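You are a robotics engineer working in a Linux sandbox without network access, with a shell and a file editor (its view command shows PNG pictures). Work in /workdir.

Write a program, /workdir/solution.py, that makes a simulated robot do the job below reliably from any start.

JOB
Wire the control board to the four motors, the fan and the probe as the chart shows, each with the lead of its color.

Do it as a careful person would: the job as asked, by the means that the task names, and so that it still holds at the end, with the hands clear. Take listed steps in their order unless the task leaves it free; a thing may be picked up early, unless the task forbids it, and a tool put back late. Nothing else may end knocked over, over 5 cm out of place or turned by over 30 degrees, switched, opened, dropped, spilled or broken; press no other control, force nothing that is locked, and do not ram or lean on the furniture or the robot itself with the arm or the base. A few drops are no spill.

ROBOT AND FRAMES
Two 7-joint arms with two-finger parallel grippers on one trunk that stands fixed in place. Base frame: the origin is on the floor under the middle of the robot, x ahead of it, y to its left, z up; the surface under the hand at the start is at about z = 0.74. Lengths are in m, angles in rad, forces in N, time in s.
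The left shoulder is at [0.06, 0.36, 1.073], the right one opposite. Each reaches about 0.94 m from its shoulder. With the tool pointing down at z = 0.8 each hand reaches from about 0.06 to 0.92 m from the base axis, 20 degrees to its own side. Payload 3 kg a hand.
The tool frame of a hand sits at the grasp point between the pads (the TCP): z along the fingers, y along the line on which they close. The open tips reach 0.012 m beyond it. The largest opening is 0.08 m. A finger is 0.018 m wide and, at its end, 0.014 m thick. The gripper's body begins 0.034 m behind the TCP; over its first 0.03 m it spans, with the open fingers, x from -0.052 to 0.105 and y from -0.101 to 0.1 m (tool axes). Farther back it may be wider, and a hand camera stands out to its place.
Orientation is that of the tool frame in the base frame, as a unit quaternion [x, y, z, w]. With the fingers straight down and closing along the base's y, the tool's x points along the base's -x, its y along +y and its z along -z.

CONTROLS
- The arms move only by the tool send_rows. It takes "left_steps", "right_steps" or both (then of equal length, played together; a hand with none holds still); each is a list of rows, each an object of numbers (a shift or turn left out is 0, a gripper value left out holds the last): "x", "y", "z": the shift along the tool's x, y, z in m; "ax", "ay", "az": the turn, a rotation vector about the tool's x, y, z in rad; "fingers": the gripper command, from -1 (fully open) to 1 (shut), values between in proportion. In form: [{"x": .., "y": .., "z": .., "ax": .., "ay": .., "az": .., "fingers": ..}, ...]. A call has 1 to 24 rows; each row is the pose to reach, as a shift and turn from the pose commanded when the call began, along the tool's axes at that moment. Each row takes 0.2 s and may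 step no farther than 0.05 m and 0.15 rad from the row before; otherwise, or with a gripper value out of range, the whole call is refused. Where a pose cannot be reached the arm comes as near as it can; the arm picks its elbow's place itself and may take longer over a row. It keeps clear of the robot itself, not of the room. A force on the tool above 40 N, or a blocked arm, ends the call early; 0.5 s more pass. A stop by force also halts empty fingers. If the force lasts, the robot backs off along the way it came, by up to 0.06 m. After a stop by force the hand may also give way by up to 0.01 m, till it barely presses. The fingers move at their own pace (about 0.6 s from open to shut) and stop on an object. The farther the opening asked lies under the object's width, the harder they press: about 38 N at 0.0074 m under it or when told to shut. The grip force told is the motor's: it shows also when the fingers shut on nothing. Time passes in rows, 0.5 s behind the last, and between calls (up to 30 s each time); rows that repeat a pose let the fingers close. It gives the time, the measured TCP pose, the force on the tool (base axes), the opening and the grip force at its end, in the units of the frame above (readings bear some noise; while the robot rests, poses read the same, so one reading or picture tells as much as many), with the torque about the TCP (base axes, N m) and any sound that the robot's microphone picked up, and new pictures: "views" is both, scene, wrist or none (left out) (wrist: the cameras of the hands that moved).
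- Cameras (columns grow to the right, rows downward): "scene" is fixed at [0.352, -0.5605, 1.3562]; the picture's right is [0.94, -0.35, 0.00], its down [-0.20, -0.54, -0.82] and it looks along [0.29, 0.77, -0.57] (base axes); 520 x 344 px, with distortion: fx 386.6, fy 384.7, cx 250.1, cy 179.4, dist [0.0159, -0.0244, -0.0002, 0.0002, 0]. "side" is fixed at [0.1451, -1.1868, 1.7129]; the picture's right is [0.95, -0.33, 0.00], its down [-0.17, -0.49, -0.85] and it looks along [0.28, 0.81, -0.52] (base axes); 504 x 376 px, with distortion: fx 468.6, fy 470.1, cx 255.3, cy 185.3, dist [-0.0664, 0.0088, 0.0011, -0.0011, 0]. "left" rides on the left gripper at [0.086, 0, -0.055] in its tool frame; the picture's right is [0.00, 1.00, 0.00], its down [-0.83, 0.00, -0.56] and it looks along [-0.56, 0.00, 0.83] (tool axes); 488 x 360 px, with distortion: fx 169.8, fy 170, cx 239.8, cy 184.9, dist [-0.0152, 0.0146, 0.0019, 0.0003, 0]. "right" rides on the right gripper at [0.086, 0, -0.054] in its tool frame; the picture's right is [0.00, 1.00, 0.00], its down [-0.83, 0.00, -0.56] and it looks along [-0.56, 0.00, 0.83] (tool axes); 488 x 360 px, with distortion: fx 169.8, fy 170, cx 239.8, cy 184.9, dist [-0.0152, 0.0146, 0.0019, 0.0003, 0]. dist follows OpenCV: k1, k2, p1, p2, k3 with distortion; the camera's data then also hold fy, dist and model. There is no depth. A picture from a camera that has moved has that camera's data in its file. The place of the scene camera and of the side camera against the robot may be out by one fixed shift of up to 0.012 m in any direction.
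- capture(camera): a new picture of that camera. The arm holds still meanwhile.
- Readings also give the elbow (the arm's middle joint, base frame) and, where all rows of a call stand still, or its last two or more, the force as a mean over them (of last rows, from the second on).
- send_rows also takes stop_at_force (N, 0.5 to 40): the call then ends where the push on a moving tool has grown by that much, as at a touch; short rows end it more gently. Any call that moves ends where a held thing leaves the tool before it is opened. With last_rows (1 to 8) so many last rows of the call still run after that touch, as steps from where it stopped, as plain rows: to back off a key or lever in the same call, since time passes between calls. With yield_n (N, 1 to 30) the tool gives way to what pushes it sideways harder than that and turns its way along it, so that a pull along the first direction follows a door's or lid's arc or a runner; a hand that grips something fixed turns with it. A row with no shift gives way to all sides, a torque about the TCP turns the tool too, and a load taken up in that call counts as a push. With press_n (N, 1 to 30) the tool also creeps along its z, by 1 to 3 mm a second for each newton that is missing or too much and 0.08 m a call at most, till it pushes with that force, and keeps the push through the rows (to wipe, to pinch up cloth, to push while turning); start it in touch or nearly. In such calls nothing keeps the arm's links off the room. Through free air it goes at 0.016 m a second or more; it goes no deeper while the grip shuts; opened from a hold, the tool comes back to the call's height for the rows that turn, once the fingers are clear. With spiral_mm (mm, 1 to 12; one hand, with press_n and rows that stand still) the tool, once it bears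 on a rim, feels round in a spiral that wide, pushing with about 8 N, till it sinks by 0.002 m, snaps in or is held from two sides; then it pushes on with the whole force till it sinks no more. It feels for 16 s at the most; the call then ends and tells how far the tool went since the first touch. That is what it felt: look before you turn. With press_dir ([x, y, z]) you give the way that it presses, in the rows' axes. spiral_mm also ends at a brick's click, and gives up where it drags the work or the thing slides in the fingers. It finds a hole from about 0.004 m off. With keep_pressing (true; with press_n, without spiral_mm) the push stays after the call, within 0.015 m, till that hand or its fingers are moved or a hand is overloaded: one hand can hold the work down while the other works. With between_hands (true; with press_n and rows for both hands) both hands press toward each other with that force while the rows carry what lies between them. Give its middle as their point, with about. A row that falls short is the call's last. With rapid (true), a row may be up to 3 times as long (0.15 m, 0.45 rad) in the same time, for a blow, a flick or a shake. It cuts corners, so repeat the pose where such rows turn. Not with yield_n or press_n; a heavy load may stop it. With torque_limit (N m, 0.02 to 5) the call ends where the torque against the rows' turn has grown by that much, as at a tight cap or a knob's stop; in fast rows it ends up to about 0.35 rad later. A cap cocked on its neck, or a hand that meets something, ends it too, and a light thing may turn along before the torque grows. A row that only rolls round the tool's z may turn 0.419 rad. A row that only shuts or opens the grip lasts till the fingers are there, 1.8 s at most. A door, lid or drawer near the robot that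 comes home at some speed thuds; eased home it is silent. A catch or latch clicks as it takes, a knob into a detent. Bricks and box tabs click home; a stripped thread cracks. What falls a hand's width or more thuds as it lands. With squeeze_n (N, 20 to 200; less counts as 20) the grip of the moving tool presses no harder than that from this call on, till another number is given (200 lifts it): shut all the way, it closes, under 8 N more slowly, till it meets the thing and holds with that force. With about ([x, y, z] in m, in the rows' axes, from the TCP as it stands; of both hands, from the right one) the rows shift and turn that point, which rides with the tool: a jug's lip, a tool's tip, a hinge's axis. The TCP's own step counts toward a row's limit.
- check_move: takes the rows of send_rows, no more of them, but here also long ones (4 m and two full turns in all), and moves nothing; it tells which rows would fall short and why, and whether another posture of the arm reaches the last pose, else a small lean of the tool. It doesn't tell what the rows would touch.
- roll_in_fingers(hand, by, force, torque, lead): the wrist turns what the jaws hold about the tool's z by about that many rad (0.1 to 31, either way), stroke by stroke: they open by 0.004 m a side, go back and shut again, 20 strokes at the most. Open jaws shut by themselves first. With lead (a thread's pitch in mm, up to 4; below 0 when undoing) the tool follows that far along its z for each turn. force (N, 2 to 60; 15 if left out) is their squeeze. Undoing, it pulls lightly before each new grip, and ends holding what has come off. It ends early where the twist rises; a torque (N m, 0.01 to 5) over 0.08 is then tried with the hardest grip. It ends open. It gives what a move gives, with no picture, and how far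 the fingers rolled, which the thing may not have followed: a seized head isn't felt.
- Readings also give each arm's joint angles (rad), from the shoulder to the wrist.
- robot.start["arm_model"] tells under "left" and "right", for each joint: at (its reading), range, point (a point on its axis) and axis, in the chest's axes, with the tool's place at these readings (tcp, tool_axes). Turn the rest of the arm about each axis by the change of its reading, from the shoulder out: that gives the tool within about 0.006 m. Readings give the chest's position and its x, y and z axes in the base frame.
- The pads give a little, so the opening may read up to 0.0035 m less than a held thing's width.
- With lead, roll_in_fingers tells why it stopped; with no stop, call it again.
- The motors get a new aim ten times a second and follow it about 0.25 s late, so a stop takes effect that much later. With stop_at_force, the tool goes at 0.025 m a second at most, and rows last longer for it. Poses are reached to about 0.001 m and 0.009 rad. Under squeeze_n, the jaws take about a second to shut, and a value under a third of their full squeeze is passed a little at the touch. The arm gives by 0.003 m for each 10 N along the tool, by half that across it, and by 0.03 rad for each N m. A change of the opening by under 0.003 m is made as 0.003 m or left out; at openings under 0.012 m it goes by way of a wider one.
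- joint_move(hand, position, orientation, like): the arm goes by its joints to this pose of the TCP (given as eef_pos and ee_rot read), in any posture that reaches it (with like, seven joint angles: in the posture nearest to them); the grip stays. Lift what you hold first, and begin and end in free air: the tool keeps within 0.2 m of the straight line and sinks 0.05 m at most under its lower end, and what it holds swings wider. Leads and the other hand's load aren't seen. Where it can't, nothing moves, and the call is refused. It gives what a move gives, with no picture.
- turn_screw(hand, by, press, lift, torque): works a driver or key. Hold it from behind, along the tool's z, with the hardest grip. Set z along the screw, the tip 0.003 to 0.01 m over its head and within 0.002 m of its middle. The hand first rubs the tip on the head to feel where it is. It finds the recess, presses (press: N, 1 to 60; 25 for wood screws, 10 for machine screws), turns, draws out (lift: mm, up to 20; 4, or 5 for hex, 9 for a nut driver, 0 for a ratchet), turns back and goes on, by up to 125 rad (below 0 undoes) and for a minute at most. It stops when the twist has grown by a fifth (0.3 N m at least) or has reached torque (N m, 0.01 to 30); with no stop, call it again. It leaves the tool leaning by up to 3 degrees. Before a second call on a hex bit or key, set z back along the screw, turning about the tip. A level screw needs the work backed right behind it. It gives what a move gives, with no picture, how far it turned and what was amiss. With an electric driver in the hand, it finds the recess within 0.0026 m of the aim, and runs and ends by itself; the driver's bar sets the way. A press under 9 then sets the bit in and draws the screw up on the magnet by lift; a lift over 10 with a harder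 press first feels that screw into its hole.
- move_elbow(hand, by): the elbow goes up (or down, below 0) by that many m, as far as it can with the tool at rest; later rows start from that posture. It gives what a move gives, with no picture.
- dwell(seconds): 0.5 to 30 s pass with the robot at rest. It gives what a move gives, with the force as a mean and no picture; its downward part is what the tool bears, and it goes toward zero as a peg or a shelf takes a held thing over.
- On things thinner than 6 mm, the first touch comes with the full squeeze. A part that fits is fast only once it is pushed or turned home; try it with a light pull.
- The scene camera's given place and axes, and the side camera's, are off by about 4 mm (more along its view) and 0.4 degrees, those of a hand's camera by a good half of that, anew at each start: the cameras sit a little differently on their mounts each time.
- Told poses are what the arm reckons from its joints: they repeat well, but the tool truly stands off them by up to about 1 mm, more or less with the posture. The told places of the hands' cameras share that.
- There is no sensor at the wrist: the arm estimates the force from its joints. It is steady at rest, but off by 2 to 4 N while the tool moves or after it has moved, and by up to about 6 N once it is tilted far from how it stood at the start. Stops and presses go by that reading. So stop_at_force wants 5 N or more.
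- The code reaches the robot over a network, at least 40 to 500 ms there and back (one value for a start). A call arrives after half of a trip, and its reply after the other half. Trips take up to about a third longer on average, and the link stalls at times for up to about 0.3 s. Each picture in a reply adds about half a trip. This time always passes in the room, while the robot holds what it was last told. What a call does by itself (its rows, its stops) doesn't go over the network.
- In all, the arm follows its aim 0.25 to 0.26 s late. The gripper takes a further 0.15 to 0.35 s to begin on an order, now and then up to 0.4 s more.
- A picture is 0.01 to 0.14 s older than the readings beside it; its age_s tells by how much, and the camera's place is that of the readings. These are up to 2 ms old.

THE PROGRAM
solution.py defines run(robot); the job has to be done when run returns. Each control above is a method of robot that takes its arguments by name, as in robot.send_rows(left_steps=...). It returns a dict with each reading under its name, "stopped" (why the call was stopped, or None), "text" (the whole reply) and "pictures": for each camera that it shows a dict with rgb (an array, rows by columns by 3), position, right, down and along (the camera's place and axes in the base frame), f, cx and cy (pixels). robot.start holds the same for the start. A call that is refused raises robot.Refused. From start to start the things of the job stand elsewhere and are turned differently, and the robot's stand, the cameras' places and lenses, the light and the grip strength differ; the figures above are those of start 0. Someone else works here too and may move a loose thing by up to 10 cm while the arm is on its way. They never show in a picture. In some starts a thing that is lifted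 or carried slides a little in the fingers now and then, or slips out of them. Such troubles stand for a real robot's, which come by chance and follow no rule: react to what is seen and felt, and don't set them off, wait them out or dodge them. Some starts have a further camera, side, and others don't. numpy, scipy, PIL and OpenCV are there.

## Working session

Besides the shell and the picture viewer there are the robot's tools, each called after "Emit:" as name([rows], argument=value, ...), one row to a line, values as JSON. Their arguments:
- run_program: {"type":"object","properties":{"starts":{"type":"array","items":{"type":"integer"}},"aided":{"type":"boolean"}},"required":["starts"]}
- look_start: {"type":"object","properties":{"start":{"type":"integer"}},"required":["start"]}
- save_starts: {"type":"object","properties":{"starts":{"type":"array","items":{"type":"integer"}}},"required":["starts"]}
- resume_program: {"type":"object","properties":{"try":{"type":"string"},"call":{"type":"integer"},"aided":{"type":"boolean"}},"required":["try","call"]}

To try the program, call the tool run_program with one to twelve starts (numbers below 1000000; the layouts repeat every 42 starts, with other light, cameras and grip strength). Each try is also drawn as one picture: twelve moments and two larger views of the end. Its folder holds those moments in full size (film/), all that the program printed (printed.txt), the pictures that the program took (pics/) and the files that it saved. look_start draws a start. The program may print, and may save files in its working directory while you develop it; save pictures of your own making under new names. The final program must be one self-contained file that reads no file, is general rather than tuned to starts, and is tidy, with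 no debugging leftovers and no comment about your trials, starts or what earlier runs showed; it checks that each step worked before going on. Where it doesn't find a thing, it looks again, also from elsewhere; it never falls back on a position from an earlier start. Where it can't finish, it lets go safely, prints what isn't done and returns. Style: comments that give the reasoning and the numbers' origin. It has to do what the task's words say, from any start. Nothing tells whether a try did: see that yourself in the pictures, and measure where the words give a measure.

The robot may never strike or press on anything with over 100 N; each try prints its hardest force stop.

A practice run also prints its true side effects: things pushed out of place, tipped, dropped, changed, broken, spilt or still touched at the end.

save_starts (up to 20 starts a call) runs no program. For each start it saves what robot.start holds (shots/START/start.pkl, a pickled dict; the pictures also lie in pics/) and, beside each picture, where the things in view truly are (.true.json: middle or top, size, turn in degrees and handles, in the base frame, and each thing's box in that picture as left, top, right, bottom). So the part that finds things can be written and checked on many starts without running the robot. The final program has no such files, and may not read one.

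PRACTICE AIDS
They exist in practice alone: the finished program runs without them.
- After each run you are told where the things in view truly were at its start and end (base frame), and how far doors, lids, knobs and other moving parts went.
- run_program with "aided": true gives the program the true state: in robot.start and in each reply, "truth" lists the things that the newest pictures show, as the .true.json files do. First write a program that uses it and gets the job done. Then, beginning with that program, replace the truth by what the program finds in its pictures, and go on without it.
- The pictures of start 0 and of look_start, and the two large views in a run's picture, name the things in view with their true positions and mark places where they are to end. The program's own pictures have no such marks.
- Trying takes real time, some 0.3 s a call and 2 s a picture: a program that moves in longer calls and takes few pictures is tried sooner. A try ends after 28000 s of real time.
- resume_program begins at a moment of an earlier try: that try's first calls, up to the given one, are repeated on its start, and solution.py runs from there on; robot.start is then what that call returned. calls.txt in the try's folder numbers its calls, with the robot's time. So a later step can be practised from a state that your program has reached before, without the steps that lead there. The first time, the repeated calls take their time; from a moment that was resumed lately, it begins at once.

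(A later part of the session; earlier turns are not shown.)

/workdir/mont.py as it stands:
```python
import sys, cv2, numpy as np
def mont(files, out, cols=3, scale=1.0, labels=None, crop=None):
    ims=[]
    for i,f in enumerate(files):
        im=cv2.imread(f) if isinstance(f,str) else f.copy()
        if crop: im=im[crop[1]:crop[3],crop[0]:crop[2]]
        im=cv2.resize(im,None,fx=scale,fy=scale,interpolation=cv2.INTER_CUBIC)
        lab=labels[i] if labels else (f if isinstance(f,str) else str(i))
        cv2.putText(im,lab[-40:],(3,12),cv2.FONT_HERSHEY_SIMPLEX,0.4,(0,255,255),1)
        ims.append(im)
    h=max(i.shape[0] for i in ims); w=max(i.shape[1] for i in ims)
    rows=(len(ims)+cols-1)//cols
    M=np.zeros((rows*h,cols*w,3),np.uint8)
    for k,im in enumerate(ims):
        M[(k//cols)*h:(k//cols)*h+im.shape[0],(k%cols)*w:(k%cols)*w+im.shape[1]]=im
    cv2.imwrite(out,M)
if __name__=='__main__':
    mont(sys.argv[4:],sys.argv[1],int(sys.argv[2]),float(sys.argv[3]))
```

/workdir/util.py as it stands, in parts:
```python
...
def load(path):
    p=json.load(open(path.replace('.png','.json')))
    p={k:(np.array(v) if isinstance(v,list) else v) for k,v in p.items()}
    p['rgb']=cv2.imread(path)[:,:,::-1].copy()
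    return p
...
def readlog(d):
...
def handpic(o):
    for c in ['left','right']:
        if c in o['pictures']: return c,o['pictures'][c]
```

View /workdir/tmp/m.png

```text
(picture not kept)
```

```bash
cd /workdir; mkdir -p src; cat > src/10_view.py <<'EOF'


# ---------------------------------------------------------------------------- geometry, pictures
def unit(angle):
    """The level direction at that bearing."""
    return np.array([np.cos(angle), np.sin(angle), 0.0])


def wrap(angle):
    return (angle + np.pi) % (2 * np.pi) - np.pi


def axes_at(yaw, pitch=0.0, roll=0.0):
    """Axes (columns) ahead, left and up of a thing at that bearing, its front raised by pitch."""
    return Rotation.from_euler("ZYX", [yaw, -pitch, roll]).as_matrix()


def tool_axes(yaw, lean=LEAN):
    """Tool axes with the camera looking toward yaw and the fingers leaning that way."""
    return axes_at(yaw, lean) @ np.diag([-1.0, 1.0, -1.0])


def grid(*values):
    """All combinations of the given coordinates, one to a row."""
    return np.stack(np.meshgrid(*values, indexing="ij"), -1).reshape(-1, len(values)).astype(float)


def sample(image, uv, outside=0.0):
    """The image's values at the pixels uv (any leading shape), interpolated."""
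    if image.ndim == 3:
        return np.stack([sample(image[..., c], uv, outside) for c in range(image.shape[2])], -1)
    return ndimage.map_coordinates(image, [uv[..., 1], uv[..., 0]], order=1, cval=outside)


def ramp(x, zero, one):
    """A soft threshold: 0 at x = zero, 1 at x = one."""
    return np.clip((x - zero) / (one - zero), 0.0, 1.0)


class View:
    """A picture with its camera. mount is the camera's true shift (its own axes) and roll."""

    def __init__(self, picture, mount=np.zeros(4)):
        told = np.array([picture["right"], picture["down"], picture["along"]], float)
        self.position = np.asarray(picture["position"], float) + mount[:3] @ told
        self.axes = axes_at(mount[3]).T @ told
        self.focal = np.array([picture["f"], picture.get("fy", picture["f"])])
        self.centre = np.array([picture["cx"], picture["cy"]])
        self.dist = np.asarray(picture.get("dist", np.zeros(5)), float)
        self.pixels = picture["rgb"]

    def project(self, points):
        """Pixels of base-frame points; what lies far outside the view goes to -1e4."""
        p = (np.asarray(points) - self.position) @ self.axes.T
        x, y = (p[..., i] / np.maximum(p[..., 2], 1e-4) for i in (0, 1))
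        k1, k2, p1, p2, k3 = self.dist
        r2 = x * x + y * y
        gain = 1 + r2 * (k1 + r2 * (k2 + r2 * k3))
        bent = np.stack([x * gain + 2 * p1 * x * y + p2 * (r2 + 2 * x * x),
                         y * gain + p1 * (r2 + 2 * y * y) + 2 * p2 * x * y], -1)
        return np.where(r2[..., None] < 4.0, bent * self.focal + self.centre, -1e4)

    def at(self, image, points, outside=0.0):
        """The values that a per-pixel map has where these points appear."""
        return sample(image, self.project(points), outside)

    @cached_property
    def rgb(self):
        return self.pixels.astype(np.float32)

    @cached_property
    def grey(self):
        return self.rgb.mean(2)


def find_pad_corners(view, position, axes, gap):
    """Where the corner between black pad and light finger shows: (points, pixels, contrast).

    Both edges at that corner have the finger behind them, so the background does not matter.
    """
    points, pixels, contrasts = [], [], []
    for side in (-1, 1):
        corner = np.array([PAD_CORNER[0], side * (gap / 2 + PAD_CORNER[1]), PAD_CORNER[2]])
        edges = []
        for along in ([0, 0, 1], [-1, 0, 0]):
            line = corner + np.outer(np.linspace(0.002, 0.015, 12), along)
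            uv = view.project(position + line @ axes.T)
            normal = (uv[-1] - uv[0])[::-1] * [1, -1]
            edges.append((uv, normal * side * np.sign(normal[0]) / np.linalg.norm(normal)))
        shift = np.zeros(2)
        for reach, step, half in ((18, 1.0, 1.5), (1.5, 0.1, 0.8)):
            steps = np.arange(-reach, reach + step / 2, step)
            shifts = (shift + grid(steps, steps))[:, None]
            score = 1.0
            for uv, normal in edges:
                rise = (sample(view.grey, uv + shifts + half * normal)
                        - sample(view.grey, uv + shifts - half * normal))
                score = score * np.maximum(rise.mean(1) - rise.std(1), 0)
            shift = shifts[score.argmax(), 0]
        points.append(position + axes @ corner)
        pixels.append(view.project(points[-1]) + shift)
        contrasts.append(np.sqrt(score.max()))
    return np.array(points), np.array(pixels), min(contrasts)


def measure_mount(picture, position, axes, gap):
    """How a hand camera truly sits, from where its own pads show; None if they are not found."""
    points, pixels, contrast = find_pad_corners(View(picture), position, axes, gap)
    mount = least_squares(lambda m: (View(picture, m).project(points) - pixels).ravel(),
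                          np.zeros(4), x_scale=1e-3).x
    plausible = contrast > 8 and np.abs(mount[:3]).max() < 0.012 and abs(mount[3]) < 0.025
    return mount if plausible else None
EOF
cat > src/00_head.py <<'EOF'
from functools import cached_property

import cv2
import numpy as np
from scipy import ndimage
from scipy.optimize import least_squares, linear_sum_assignment
from scipy.spatial.transform import Rotation

LEAN = np.radians(15)
PAD_CORNER = (0.009, 0.0105, -0.0065)
EOF
cat > lib.py <<'EOF'
import glob
from util import load,readlog,handpic,save,pickle,json
from mont import mont
for _f in sorted(glob.glob('/workdir/src/*.py')): exec(compile(open(_f).read(),_f,'exec'))
np.set_printoptions(precision=2,suppress=True,linewidth=170)
def pose(o,c): return np.array(o[c+'_eef_pos']),Rotation.from_quat(o[c+'_ee_rot']).as_matrix()
EOF
python3 - <<'EOF'
from lib import *
M=[]
for s in range(40):
    d=pickle.load(open(f'shots/{s}/start.pkl','rb'))
    for c in ['left','right']:
        m=measure_mount(d['pictures'][c],*pose(d,c),d[c+'_finger_gap'])
        if m is None: print('none',s,c)
        else: M.append(m*1000)
M=np.array(M); print(M.mean(0),M.std(0),np.abs(M).max(0))
for s in [0,23,10]:
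    L=readlog(f'runs/006_start{s}')
    for n in [0,2,3,5,6,10,11,12,13,16,1,8,9,19,20,21,24]:
        c,p=handpic(L[n]); m=measure_mount(p,*pose(L[n],c),L[n][c+'_finger_gap'])
        if n in(0,2,5,11,13,1,8,19,24): print(s,n,c,L[n][c+'_finger_gap'],None if m is None else m*1000, pose(L[n],c)[1].T@(p['position']-pose(L[n],c)[0])*1000)
EOF
```

```text
[ 0.2   0.38 -3.88 -0.17] [1.43 1.55 2.88 3.29] [ 4.75  3.75 10.83  9.05]
0 0 left 0.08 [ 0.44  2.26 -6.65  6.69] [ 85.7    0.23 -54.2 ]
0 2 left 0.08 [ 0.73  2.81 -6.24  2.5 ] [ 85.95  -0.22 -54.45]
0 5 left 0.08 [ 0.5   2.3  -6.73  7.12] [ 85.63   0.2  -54.19]
0 11 left 0.0285 [  0.3    1.57 -10.11  -5.56] [ 85.87   0.01 -54.38]
0 13 left 0.015 None [ 85.86   0.08 -53.96]
0 1 right 0.08 [ 2.54  2.89 -7.86 -2.  ] [ 85.86  -0.79 -54.25]
0 8 right 0.08 [ 2.01  2.91 -7.98 -3.61] [ 85.84  -0.38 -54.05]
0 19 right 0.0282 None [ 85.36  -0.21 -53.96]
0 24 right 0.015 None [ 85.89  -0.61 -54.49]
23 0 left 0.0799 [-1.24 -2.86 -6.82  2.01] [ 85.48  -0.03 -54.34]
23 2 left 0.0799 [-1.38 -2.54 -7.03  1.53] [ 85.76   0.01 -53.99]
23 5 left 0.0799 [-1.8  -2.73 -6.66 -0.05] [ 85.55   0.5  -54.48]
23 11 left 0.0277 [-1.39 -3.14 -9.98 -3.68] [ 86.01  -0.24 -54.32]
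23 13 left 0.0151 None [ 85.52  -0.24 -54.59]
23 1 right 0.0799 [1.52 3.83 1.78 1.36] [ 86.32  -0.76 -54.03]
23 8 right 0.0799 [1.13 3.65 1.54 2.84] [ 86.17  -0.46 -53.84]
23 19 right 0.0277 [ 0.93  3.19 -1.78 -0.98] [ 86.3   -0.42 -53.69]
23 24 right 0.0149 [ 0.9   3.02 -3.52 -5.67] [ 86.32  -0.43 -53.77]
10 0 left 0.08 [ 2.74 -0.44 -5.77  7.01] [ 85.6   0.1 -54.6]
10 2 left 0.08 [ 2.67  0.   -5.97  2.93] [ 85.66  -0.1  -54.31]
10 5 left 0.08 [ 2.54  0.19 -6.16  1.41] [ 85.58   0.12 -54.1 ]
10 11 left 0.0281 [ 2.99 -0.62 -9.39  9.7 ] [ 85.83  -0.04 -54.05]
10 13 left 0.0152 [  2.32  -1.1  -11.74  -1.76] [ 85.75   0.27 -54.44]
10 1 right 0.08 [ 0.9  -0.55 -1.11  1.89] [ 86.6    0.22 -54.42]
10 8 right 0.08 [ 0.74 -0.54 -1.27  0.42] [ 86.43   0.31 -54.3 ]
10 19 right 0.0277 [ 1.06 -1.71 -5.1   4.19] [ 86.13   0.3  -54.  ]
10 24 right 0.0152 [ -0.07  -2.27  -7.43 -16.25] [ 86.41   0.67 -54.11]
```

```bash
cd /workdir; python3 - <<'EOF'
import lib
from lib import *
D=[]
for s in range(40):
    d=pickle.load(open(f'shots/{s}/start.pkl','rb'))
    for c in ['left','right']:
        D.append(((s,c),d['pictures'][c],*pose(d,c),0.08))
for s in [0,1,7,10,14,23,31,36]:
    L=readlog(f'runs/006_start{s}')
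    for n in [11,12,13,19,20,21]:
        c,p=handpic(L[n]); D.append(((s,c),p,*pose(L[n],c),L[n][c+'_finger_gap']))
px=[find_pad_corners(View(p),a,b,g)[1] for _,p,a,b,g in D]
keys=sorted({d[0] for d in D}); 
def f(x):
    M=x[3:].reshape(-1,3)/1000; r=[]
    for (k,p,a,b,g),uv in zip(D,px):
        pts=np.array([a+b@[x[0]/1000,s*(g/2+x[1]/1000),x[2]/1000] for s in(-1,1)])
        r+=list((View(p,np.r_[M[keys.index(k)],0]).project(pts)-uv).ravel()/0.5)
    return np.r_[r,(M*1000/[1.5,1.5,3]).ravel()]
o=least_squares(f,np.r_[9,10.5,-6.5,np.zeros(3*len(keys))],loss='soft_l1'); print(o.x[:3],np.std(o.fun[:4*len(D)])*.5, np.sqrt(np.diag(np.linalg.inv(o.jac.T@o.jac)))[:3])
# colours
import collections
C=collections.defaultdict(list)
for s in range(40):
    d=pickle.load(open(f'shots/{s}/start.pkl','rb'))
    for c in ['left','right']:
        lib.PAD_CORNER=o.x[:3]/1000
        v=View(d['pictures'][c],measure_mount(d['pictures'][c],*pose(d,c),0.08))
        tp=v.at(v.rgb,grid(np.linspace(.55,.74,20),np.linspace(-.2,.5,50),[.74]),np.nan); t=np.nanmedian(tp,0); C['rawtable'].append(t)
        for q in tp[::20]:
            if np.isfinite(q[0]): C['table'].append(q/t)
        for th in json.load(open(f'shots/{s}/pics/000_{c}.true.json'))['things']:
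            if 'plug' in th['name']:
                P=np.array(th['centre'])-0.0045*unit(np.radians(th['yaw']+90)); uv=v.project(P)
                if 20<uv[0]<468 and uv[1]<220: C[th['name']].append(v.at(v.rgb,P[None])[0]/t)
T=np.median(C['rawtable'],0); print(np.percentile(C['rawtable'],[0,50,100],axis=0))
for k,a in C.items():
    if k=='rawtable': continue
    a=np.array(a)*T/T[1]; h=cv2.cvtColor(a[None].astype(np.float32),cv2.COLOR_RGB2HSV)[0]; h[:,0]=(h[:,0]+60)%360-60
    print(k,len(a),*np.percentile(h,[3,10,50,90,97],axis=0).T)
EOF
```

```text
[ 9.76  8.85 -4.69] 0.5386518420927602 [0.33 0.06 0.39]
[[ 76.45  89.1   93.25]
 [104.32 115.92 123.36]
 [129.88 151.05 155.21]]
table 3828 [  3.7  143.66 201.58 206.86 213.61] [0.06 0.13 0.16 0.26 0.54] [0.76 0.89 1.09 1.27 1.38]
red plug 142 [2.49 3.03 3.58 4.35 4.71] [0.75 0.77 0.8  0.82 0.83] [1.22 1.3  1.47 1.58 1.63]
yellow plug 101 [42.9  43.41 44.33 45.15 45.67] [0.84 0.86 0.9  0.92 0.94] [1.35 1.42 1.59 1.77 1.85]
green plug 149 [136.54 137.21 138.68 140.31 141.41] [0.57 0.59 0.63 0.68 0.7 ] [0.75 0.88 0.98 1.05 1.07]
blue plug 142 [212.44 212.71 213.49 214.46 214.92] [0.69 0.7  0.75 0.78 0.78] [1.18 1.31 1.47 1.58 1.61]
orange plug 118 [22.07 23.1  24.93 25.94 26.66] [0.7  0.75 0.84 0.89 0.92] [1.12 1.37 1.94 2.17 2.23]
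```

```bash
cd /workdir
cat > src/00_head.py <<'EOF'
"""Wire a control board to four motors, a fan and a probe as the chart behind them shows."""
from functools import cached_property

import cv2
import numpy as np
from scipy import ndimage
from scipy.optimize import least_squares, linear_sum_assignment
from scipy.spatial.transform import Rotation

UP = np.array([0.0, 0.0, 1.0])

# The hand. Sizes are from the robot's description, or measured in its own camera's pictures.
LEAN = np.radians(15)
PAD_CORNER = (0.0097, 0.0089, -0.0047)  # tool frame; y counts from the pad's gripping face

# The rig, measured in rectified close-ups. Its frame: origin on the socket face in the middle of
# the board, at socket height; x into the face, y to the left, z up.
TABLE_ABOUT = 0.74
SOCKET_HEIGHT = 0.030
SOCKET_RIM = (0.0124, 0.0090)  # the thin bright rim round each socket
PORTS = (0.090, 0.054, 0.018, -0.018, -0.054, -0.090)  # y of the board's sockets
DEVICES = (0.315, 0.245, 0.175, -0.175, -0.245, -0.315)  # y of the devices' sockets
LABEL_RISE = 0.019  # a label's middle over its socket
PCB_SIZE, PCB_MIDDLE = (0.218, 0.072), (0.044, 0.0, 0.023)
NAMES = ("X", "Y", "Z", "E", "FAN", "PROBE")
CHART_NAMES = ("X MOTOR", "Y MOTOR", "Z MOTOR", "E MOTOR", "FAN", "PROBE")

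# Colors, once a picture is scaled so that the bench top reads TABLE_RGB:
# hue and its tolerance in degrees, and the saturation half way between bench or wood and plastic.
TABLE_RGB = np.array([0.90, 1.0, 1.065], np.float32)
HUES = {"red": (3, 11, 0.52), "orange": (24, 10, 0.60), "yellow": (46, 11, 0.60),
        "green": (139, 28, 0.38), "blue": (214, 14, 0.52)}
COLORS = (*HUES, "white")
EOF
python3 - <<'EOF'
s=open('/workdir/src/10_view.py').read()
s=s.replace('''    def __init__(self, picture, mount=np.zeros(4)):''','''    def __init__(self, picture, mount=np.zeros(4), table_rgb=None):''')
s=s.replace('''        self.pixels = picture["rgb"]
''','''        self.pixels = picture["rgb"]
        if table_rgb is not None:
            self.table_rgb = table_rgb
''')
s=s.replace('''        return self.rgb.mean(2)
''','''        return self.rgb.mean(2)

    @cached_property
    def table_rgb(self):
        """The bench's color. It fills the first rows, which look down past the fingers."""
        height, width = self.grey.shape
        return np.median(self.rgb[:height * 2 // 5:2, width // 6:-width // 6:2], axis=(0, 1))

    @cached_property
    def balanced(self):
        return (self.rgb + 1) * TABLE_RGB / (self.table_rgb + 1)

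    @cached_property
    def masks(self):
        """For each lead color, and for black, how surely each pixel shows it (0 to 1)."""
        hue, saturation, value = cv2.split(cv2.cvtColor(self.balanced, cv2.COLOR_RGB2HSV))
        masks = {}
        for color, (middle, tolerance, least) in HUES.items():
            off = np.abs((hue - middle + 180) % 360 - 180)
            masks[color] = (ramp(off, tolerance + 2, tolerance - 2) * ramp(value, 0.12, 0.25)
                            * ramp(saturation, least - 0.08, least + 0.08))
        # The bench stays bluish even where it shines, white plastic is warm even in shade.
        warmth = (self.balanced[..., 0] - self.balanced[..., 2]) / value
        masks["white"] = (ramp(warmth + 0.15 * np.maximum(value - 1.2, 0), -0.04, 0.05)
                          * ramp(value, 0.7, 1.0) * ramp(saturation, 0.38, 0.28))
        masks["black"] = ramp(value, 0.75, 0.45) * ramp(warmth, -0.22, -0.08) * ramp(saturation, 0.6, 0.4)
        return masks
''')
open('/workdir/src/10_view.py','w').write(s)
EOF
cat > src/20_rig.py <<'EOF'


# ------------------------------------------------------------------------ the rig and the chart
class Frame:
    """A place and its axes, to go between a thing's own coordinates and the base frame."""

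    def __init__(self, origin, yaw, pitch=0.0, roll=0.0):
        self.origin = np.array(origin, float)
        self.yaw, self.pitch, self.roll = wrap(yaw), pitch, roll
        self.axes = axes_at(yaw, pitch, roll)
        self.ahead = self.axes[:, 0]

    def point(self, local):
        return self.origin + np.asarray(local) @ self.axes.T

    def local(self, points):
        return (np.asarray(points) - self.origin) @ self.axes


def find_board(view):
    """The rig's frame, to a few millimetres, from the board's green top; None if not seen."""
    step = 0.002
    xs, ys = np.arange(0.3, 1.1, step), np.arange(-0.6, 0.8, step)
    top = TABLE_ABOUT + SOCKET_HEIGHT + PCB_MIDDLE[2]
    red, green, blue = (view.at(view.rgb, grid(xs, ys, [top])) + 5).T
    mask = ((green > 1.35 * red) & (green > 1.15 * blue)).reshape(len(xs), -1).astype(np.uint8)
    mask = cv2.morphologyEx(mask, cv2.MORPH_CLOSE, np.ones((9, 9)))  # bridges the heat sinks
    mask = cv2.morphologyEx(mask, cv2.MORPH_OPEN, np.ones((5, 5)))  # drops the green lead
    for outline in cv2.findContours(mask, cv2.RETR_EXTERNAL, cv2.CHAIN_APPROX_NONE)[0]:
        corners = cv2.boxPoints(cv2.minAreaRect(outline))[:, ::-1] * step + [xs[0], ys[0]]
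        short, long = sorted(np.diff(corners[:3], axis=0), key=np.linalg.norm)
        if np.allclose([np.linalg.norm(long), np.linalg.norm(short)], PCB_SIZE, atol=0.018):
            yaw = np.arctan(-long[0] / long[1])
            return Frame(np.r_[corners.mean(0), top] - axes_at(yaw) @ PCB_MIDDLE, yaw)
    return None


def face_patch(view, rig, y, z, half_width, half_height, step):
    """A grey picture of part of the socket face, as seen square on."""
    across, down = (np.arange(-round(h / step), round(h / step) + 1) * step
                    for h in (half_width, half_height))
    points = rig.point(grid([0.0], y - across, z - down))
    return view.at(view.grey, points).reshape(len(across), -1).T.astype(np.float32)


def find_socket(view, rig, y, reach):
    """The middle of the empty socket within reach of y on the face, and how well it matches."""
    step, half = 0.0002, (0.0084, 0.0062)
    across, down = np.meshgrid(*(np.arange(-round(h / step), round(h / step) + 1) * step for h in half))
    outward = np.maximum(np.abs(across) - SOCKET_RIM[0] / 2, np.abs(down) - SOCKET_RIM[1] / 2)
    face = 0.25 if y in PORTS else 0.6  # the board's face is dark, a device's is grey
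    model = np.where(outward < -0.0004, 0.1, np.where(outward < 0.0004, 1.0, face))
    pixel = np.linalg.norm(rig.point([0, y, 0]) - view.position) / view.focal[0]
    model = ndimage.gaussian_filter(model, 0.9 * pixel / step, mode="nearest").astype(np.float32)
    patch = face_patch(view, rig, y, 0.0, half[0] + reach, half[1] + reach, step)
    match = cv2.matchTemplate(ndimage.gaussian_filter(patch, 0.4 * pixel / step), model, cv2.TM_CCOEFF_NORMED)
    row, column = np.unravel_index(match.argmax(), match.shape) - np.array(match.shape) // 2
    return rig.point([0.0, y - column * step, -row * step]), float(match.max())


def fit_rig(rig, sightings):
    """The rig's frame that best explains the (view, y, point) sightings, and their misses in px."""
    def misses(x):
        moved = Frame(rig.origin + x[:3], rig.yaw + x[3])
        return np.concatenate([view.project(moved.point([0, y, 0])) - view.project(point)
                               for view, y, point in sightings])
    # A weak pull to the old frame keeps the fit determined while few sockets are known.
    x = least_squares(lambda x: np.r_[misses(x) / 0.5, x / [0.006, 0.006, 0.004, 0.03]],
                      np.zeros(4), loss="soft_l1", x_scale=1e-3).x
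    return Frame(rig.origin + x[:3], rig.yaw + x[3]), np.linalg.norm(misses(x).reshape(-1, 2), axis=1)


def word_shape(patch):
    """Light lettering in a patch, cut to its own box: (whole word, first letter, aspect)."""
    ground = np.percentile(patch, 25)
    ink = ramp(patch, ground, np.percentile(patch, 99) + 1e-3).astype(np.float32)
    rows, columns = np.nonzero(ink > 0.5)
    if len(rows) < 20:
        return np.zeros(64 * 16), np.zeros(16 * 16), 1.0
    (top, bottom), (left, right) = (np.percentile(i, [0.3, 99.7]).astype(int) for i in (rows, columns))
    word = ink[top:bottom + 1, left:right + 1]
    shapes = []
    for part, width in ((word, 64), (word[:, :int(0.85 * len(word)) + 1], 16)):
        part = ndimage.gaussian_filter(cv2.resize(part, (width, 16), interpolation=cv2.INTER_AREA), 0.8)
        part = part.ravel() - part.mean()
        shapes.append(part / (np.linalg.norm(part) + 1e-6))
    return shapes[0], shapes[1], word.shape[1] / word.shape[0]


def read_words(patches, words):
    """Which of the words each patch shows, each being used once; None if that is in doubt."""
    models = []
    for word in words:
        canvas = np.zeros((70, 330), np.uint8)
        cv2.putText(canvas, word, (15, 55), cv2.FONT_HERSHEY_SIMPLEX, 1.8, 255, 7, cv2.LINE_AA)
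        models.append(word_shape(ndimage.gaussian_filter(canvas.astype(np.float32), 3)))
    likeness = np.array([[a[0] @ b[0] + a[1] @ b[1] - abs(np.log(a[2] / b[2])) for b in models]
                         for a in map(word_shape, patches)])
    rows, chosen = linear_sum_assignment(-likeness)
    best = likeness[rows, chosen]
    # What is lost by swapping any two answers shows how sure the reading is.
    loss = best[:, None] + best[None, :] - likeness[:, chosen] - likeness[:, chosen].T
    np.fill_diagonal(loss, np.inf)
    trace("read", chosen, best.min(), loss.min())
    return list(chosen) if best.min() > 0.3 and loss.min() > 0.15 else None


def read_labels(rig, views):
    """Name -> y of six sockets, from the labels over them; views holds a view for each y."""
    patches = [face_patch(view, rig, y, LABEL_RISE, 0.017 if y in PORTS else 0.021, 0.0068, 0.0002)
               for y, view in views.items()]
    order = read_words(patches, NAMES)
    return order and {NAMES[i]: y for i, y in zip(order, views)}


def chart_cells(view):
    """The chart's five colored cells from top to bottom: (color, left end, right end) in px."""
    bars = {}
    for color in HUES:
        # Closing fills in the lettering; a cell is a bar some six times as wide as high.
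        mask = cv2.morphologyEx((view.masks[color] > 0.3).astype(np.uint8), cv2.MORPH_CLOSE, np.ones((1, 61)))
        bars[color] = []
        for outline in cv2.findContours(mask, cv2.RETR_EXTERNAL, cv2.CHAIN_APPROX_NONE)[0]:
            left, top, width, height = cv2.boundingRect(outline)
            if width > 40 and height > 4 and width > 3 * height:
                u, v = outline[:, 0].T
                # A hand camera hangs upside down: the chart's left is the picture's right.
                ends = [[u[near].mean(), (v[near].min() + v[near].max()) / 2]
                        for near in (u > left + width - 5, u < left + 4)]
                bars[color].append(np.array(ends))
    if not all(bars.values()):
        return None
    red = max(bars["red"], key=lambda ends: ends[0, 0] - ends[1, 0])
    cells = [(color, *min(found, key=lambda ends: np.abs(ends - red)[:, 0].sum()))
             for color, found in bars.items()]
    return sorted(cells, key=lambda cell: -cell[1][1])


def read_chart(view):
    """The chart's rows as (board port, lead color, device); None if it cannot be read."""
    cells = chart_cells(view)
    if cells is None:
        return None
    ends = np.array([end for cell in cells for end in cell[1:]])

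    def patch(to_pixels, row, left, right):
        """Part of a row. Chart units: the color column spans -0.5 to 0.5, rows are 1 apart."""
        across, down = np.arange(left, right, 0.004), np.arange(row - 0.3, row + 0.3, 0.016)
        uv = cv2.perspectiveTransform(grid(across, down)[None], to_pixels)[0]
        return sample(view.grey, uv).reshape(len(across), -1).T

    # The white cell does not stand out from the sheet. Its row is the one that leaves the others
    # evenly spaced and has a dark port cell beside a light lead cell.
    options = []
    for white in range(6):
        places = np.array([[side, row] for row in range(6) if row != white for side in (-0.5, 0.5)])
        to_pixels = cv2.findHomography(places, ends)[0]
        if to_pixels is not None and np.abs(cv2.perspectiveTransform(places[None], to_pixels)[0] - ends).max() < 3.5:
            light, dark = (np.median(patch(to_pixels, white, *span)) for span in ((-0.45, 0.45), (-1.25, -0.58)))
            options.append((light / (dark + 1), white, to_pixels))
    if not options:
        return None
    _, white, to_pixels = max(options, key=lambda option: option[0])
    colors = [cell[0] for cell in cells]
    colors.insert(white, "white")
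    trace("patches", [patch(to_pixels, row, -1.4, 1.5) for row in range(6)])
    ports = read_words([patch(to_pixels, row, -1.24, -0.58) for row in range(6)], NAMES)
    devices = read_words([patch(to_pixels, row, 0.56, 1.28) for row in range(6)], CHART_NAMES)
    if ports is None or devices is None:
        return None
    return [(NAMES[p], color, NAMES[d]) for p, color, d in zip(ports, colors, devices)]
EOF
cat >> lib.py <<'EOF'
TR={}
def trace(*a):
    TR[a[0]]=a[1:]
    if a[0]!='patches' and TR.get('on',1): print('   ',*a)
EOF
cat > t_rig.py <<'EOF'
from lib import *
ims=[]
for s in [0,1,7,10,14,23,31,36]:
    L=readlog(f'runs/006_start{s}')
    M={c:np.median([measure_mount(L[n]['pictures'][c],*pose(L[n],c),0.08) for n in ns],0) for c,ns in [('left',[0,2,3,5,6]),('right',[0,1,8,9])]}
    V=lambda n,**k:View(handpic(L[n])[1],M[handpic(L[n])[0]],**k)
    rig=find_board(V(2)); r0=rig.origin*1000; b=V(5); l=V(6); r=V(8)
    views={**{y:b for y in PORTS},**{y:(l if y>0 else r) for y in DEVICES}}
    for ys,reach in [(PORTS[2:4],.012),(PORTS,.008),(PORTS+DEVICES,.006)]:
        F=[(views[y],y,*find_socket(views[y],rig,y,reach)) for y in ys]
        rig,miss=fit_rig(rig,[f[:3] for f in F if f[3]>0.4])
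    print(s,r0,rig.origin*1000,round(rig.yaw,4),np.array([f[3] for f in F]),miss.max())
    print(list(read_labels(rig,{y:views[y] for y in PORTS}) or []),list(read_labels(rig,{y:views[y] for y in DEVICES}) or []))
    print(read_chart(V(3,table_rgb=b.table_rgb)))
    ims.append(cv2.cvtColor(np.vstack(TR['patches'][0]).astype(np.uint8),cv2.COLOR_GRAY2BGR))
mont(ims,'tmp/m.png',4,0.6)
EOF
python3 t_rig.py
```

```text
0 [763. 179. 770.] [758.76 179.69 769.41] 0.0008 [0.94 0.92 0.93 0.97 0.94 0.94 0.97 0.98 0.98 0.97 0.96 0.96] 0.31264769982589025
    read [0 1 2 3 4 5] 1.1631145120321744 1.9406852468133646
    read [0 1 2 3 4 5] 1.4044519201432046 1.9451316541097001
['X', 'Y', 'Z', 'E', 'FAN', 'PROBE'] ['X', 'Y', 'Z', 'E', 'FAN', 'PROBE']
    read [4 2 3 0 1 5] -2.065279566508411 0.050698131322860274
    read [0 1 2 3 4 5] 1.2820034512695169 0.6431695222854612
None
1 [808. 230. 770.] [807.61 229.66 768.84] 0.0031 [0.95 0.98 0.98 0.97 0.95 0.96 0.99 0.98 0.99 0.98 0.98 0.97] 0.9704702055534209
    read [0 1 2 3 4 5] 1.2911997046237063 1.8597562406403731
    read [0 1 2 3 4 5] 1.205806043010798 1.865855623561611
['X', 'Y', 'Z', 'E', 'FAN', 'PROBE'] ['X', 'Y', 'Z', 'E', 'FAN', 'PROBE']
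    read [4 2 3 0 1 5] -2.0786954991637456 0.05120927095413208
    read [0 1 2 3 4 5] 1.2288873681243753 0.47587358951568626
None
7 [812. 179. 770.] [808.32 179.65 769.75] 0.0001 [0.95 0.94 0.96 0.97 0.95 0.94 0.98 0.97 0.98 0.97 0.98 0.98] 0.31371265968833795
    read [0 1 2 3 4 5] 1.1776764035879606 1.8633203506469727
    read [0 1 2 3 4 5] 1.352697226072779 1.857247997600307
['X', 'Y', 'Z', 'E', 'FAN', 'PROBE'] ['X', 'Y', 'Z', 'E', 'FAN', 'PROBE']
    read [4 2 3 0 1 5] -2.0056388885109584 0.05138701200485207
    read [0 1 2 3 4 5] 1.2564850775917031 0.7706663608551022
None
10 [762. 179. 770.] [758.34 179.56 768.85] -0.0016 [0.95 0.95 0.95 0.97 0.95 0.94 0.98 0.99 0.98 0.98 0.98 0.97] 1.505702787218282
    read [0 1 2 3 4 5] 1.259449025607593 1.7866211743734337
    read [0 1 2 3 4 5] 1.3273187604203132 1.9192321246526078
['X', 'Y', 'Z', 'E', 'FAN', 'PROBE'] ['X', 'Y', 'Z', 'E', 'FAN', 'PROBE']
    read [4 2 3 0 5 1] -2.0815810642651043 0.004106402397155318
    read [0 1 2 3 4 5] 1.1429953935164507 0.5459045171737673
None
14 [759. 178. 770.] [758.28 179.57 769.31] 0.0021 [0.97 0.97 0.97 0.97 0.97 0.98 0.98 0.98 0.99 0.97 0.97 0.96] 2.3381773785304034
    read [0 1 2 3 4 5] 1.2318878361392147 1.7826315853936385
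    read [0 1 2 3 4 5] 1.301070782209864 1.869989125557775
['X', 'Y', 'Z', 'E', 'FAN', 'PROBE'] ['X', 'Y', 'Z', 'E', 'FAN', 'PROBE']
    read [4 2 3 0 1 5] -2.1012202621216054 0.04575115442276001
    read [0 1 2 3 4 5] 0.16424513133486707 0.3748160600662229
None
23 [765.63 128.69 770.  ] [758.95 130.43 770.63] -0.0029 [0.92 0.9  0.9  0.83 0.85 0.91 0.96 0.93 0.96 0.99 0.99 0.99] 2.463205905696895
    read [0 1 2 3 4 5] 1.2480896764870604 1.5893841279332537
    read [0 1 2 3 4 5] 0.9167215916461733 1.8435282101473307
['X', 'Y', 'Z', 'E', 'FAN', 'PROBE'] ['X', 'Y', 'Z', 'E', 'FAN', 'PROBE']
    read [3 1 0 2 4 5] -1.9229768983650175 0.007021605968475564
    read [0 1 2 3 4 5] 1.0955500944479253 0.32745885848999046
None
31 [758.54 179.72 770.  ] [757.95 180.39 769.37] -0.0008 [0.97 0.98 0.96 0.95 0.97 0.95 0.99 0.99 0.98 0.98 0.98 0.99] 0.7774965570240736
    read [0 1 2 3 4 5] 1.367422152543826 1.8488133539995646
    read [0 1 2 3 4 5] 1.24330205942682 1.9077248328652114
['X', 'Y', 'Z', 'E', 'FAN', 'PROBE'] ['X', 'Y', 'Z', 'E', 'FAN', 'PROBE']
    read [4 2 3 0 1 5] -2.105527830194878 0.019810259342193604
    read [0 1 2 3 4 5] 0.9137524775046961 0.4840809702873228
None
36 [811. 127. 770.] [808.02 129.9  769.32] -0.0002 [0.95 0.94 0.93 0.94 0.93 0.97 0.98 0.99 0.99 0.96 0.97 0.98] 0.5622378633052522
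    read [0 1 2 3 4 5] 1.3868846046194108 1.6875712850511362
    read [0 1 2 3 4 5] 1.4400070444260415 1.7955771156708604
['X', 'Y', 'Z', 'E', 'FAN', 'PROBE'] ['X', 'Y', 'Z', 'E', 'FAN', 'PROBE']
    read [2 4 3 0 1 5] -2.123174899567985 0.011967718601226807
    read [0 1 2 3 4 5] 0.15433985265215833 0.1014167070388794
None
```

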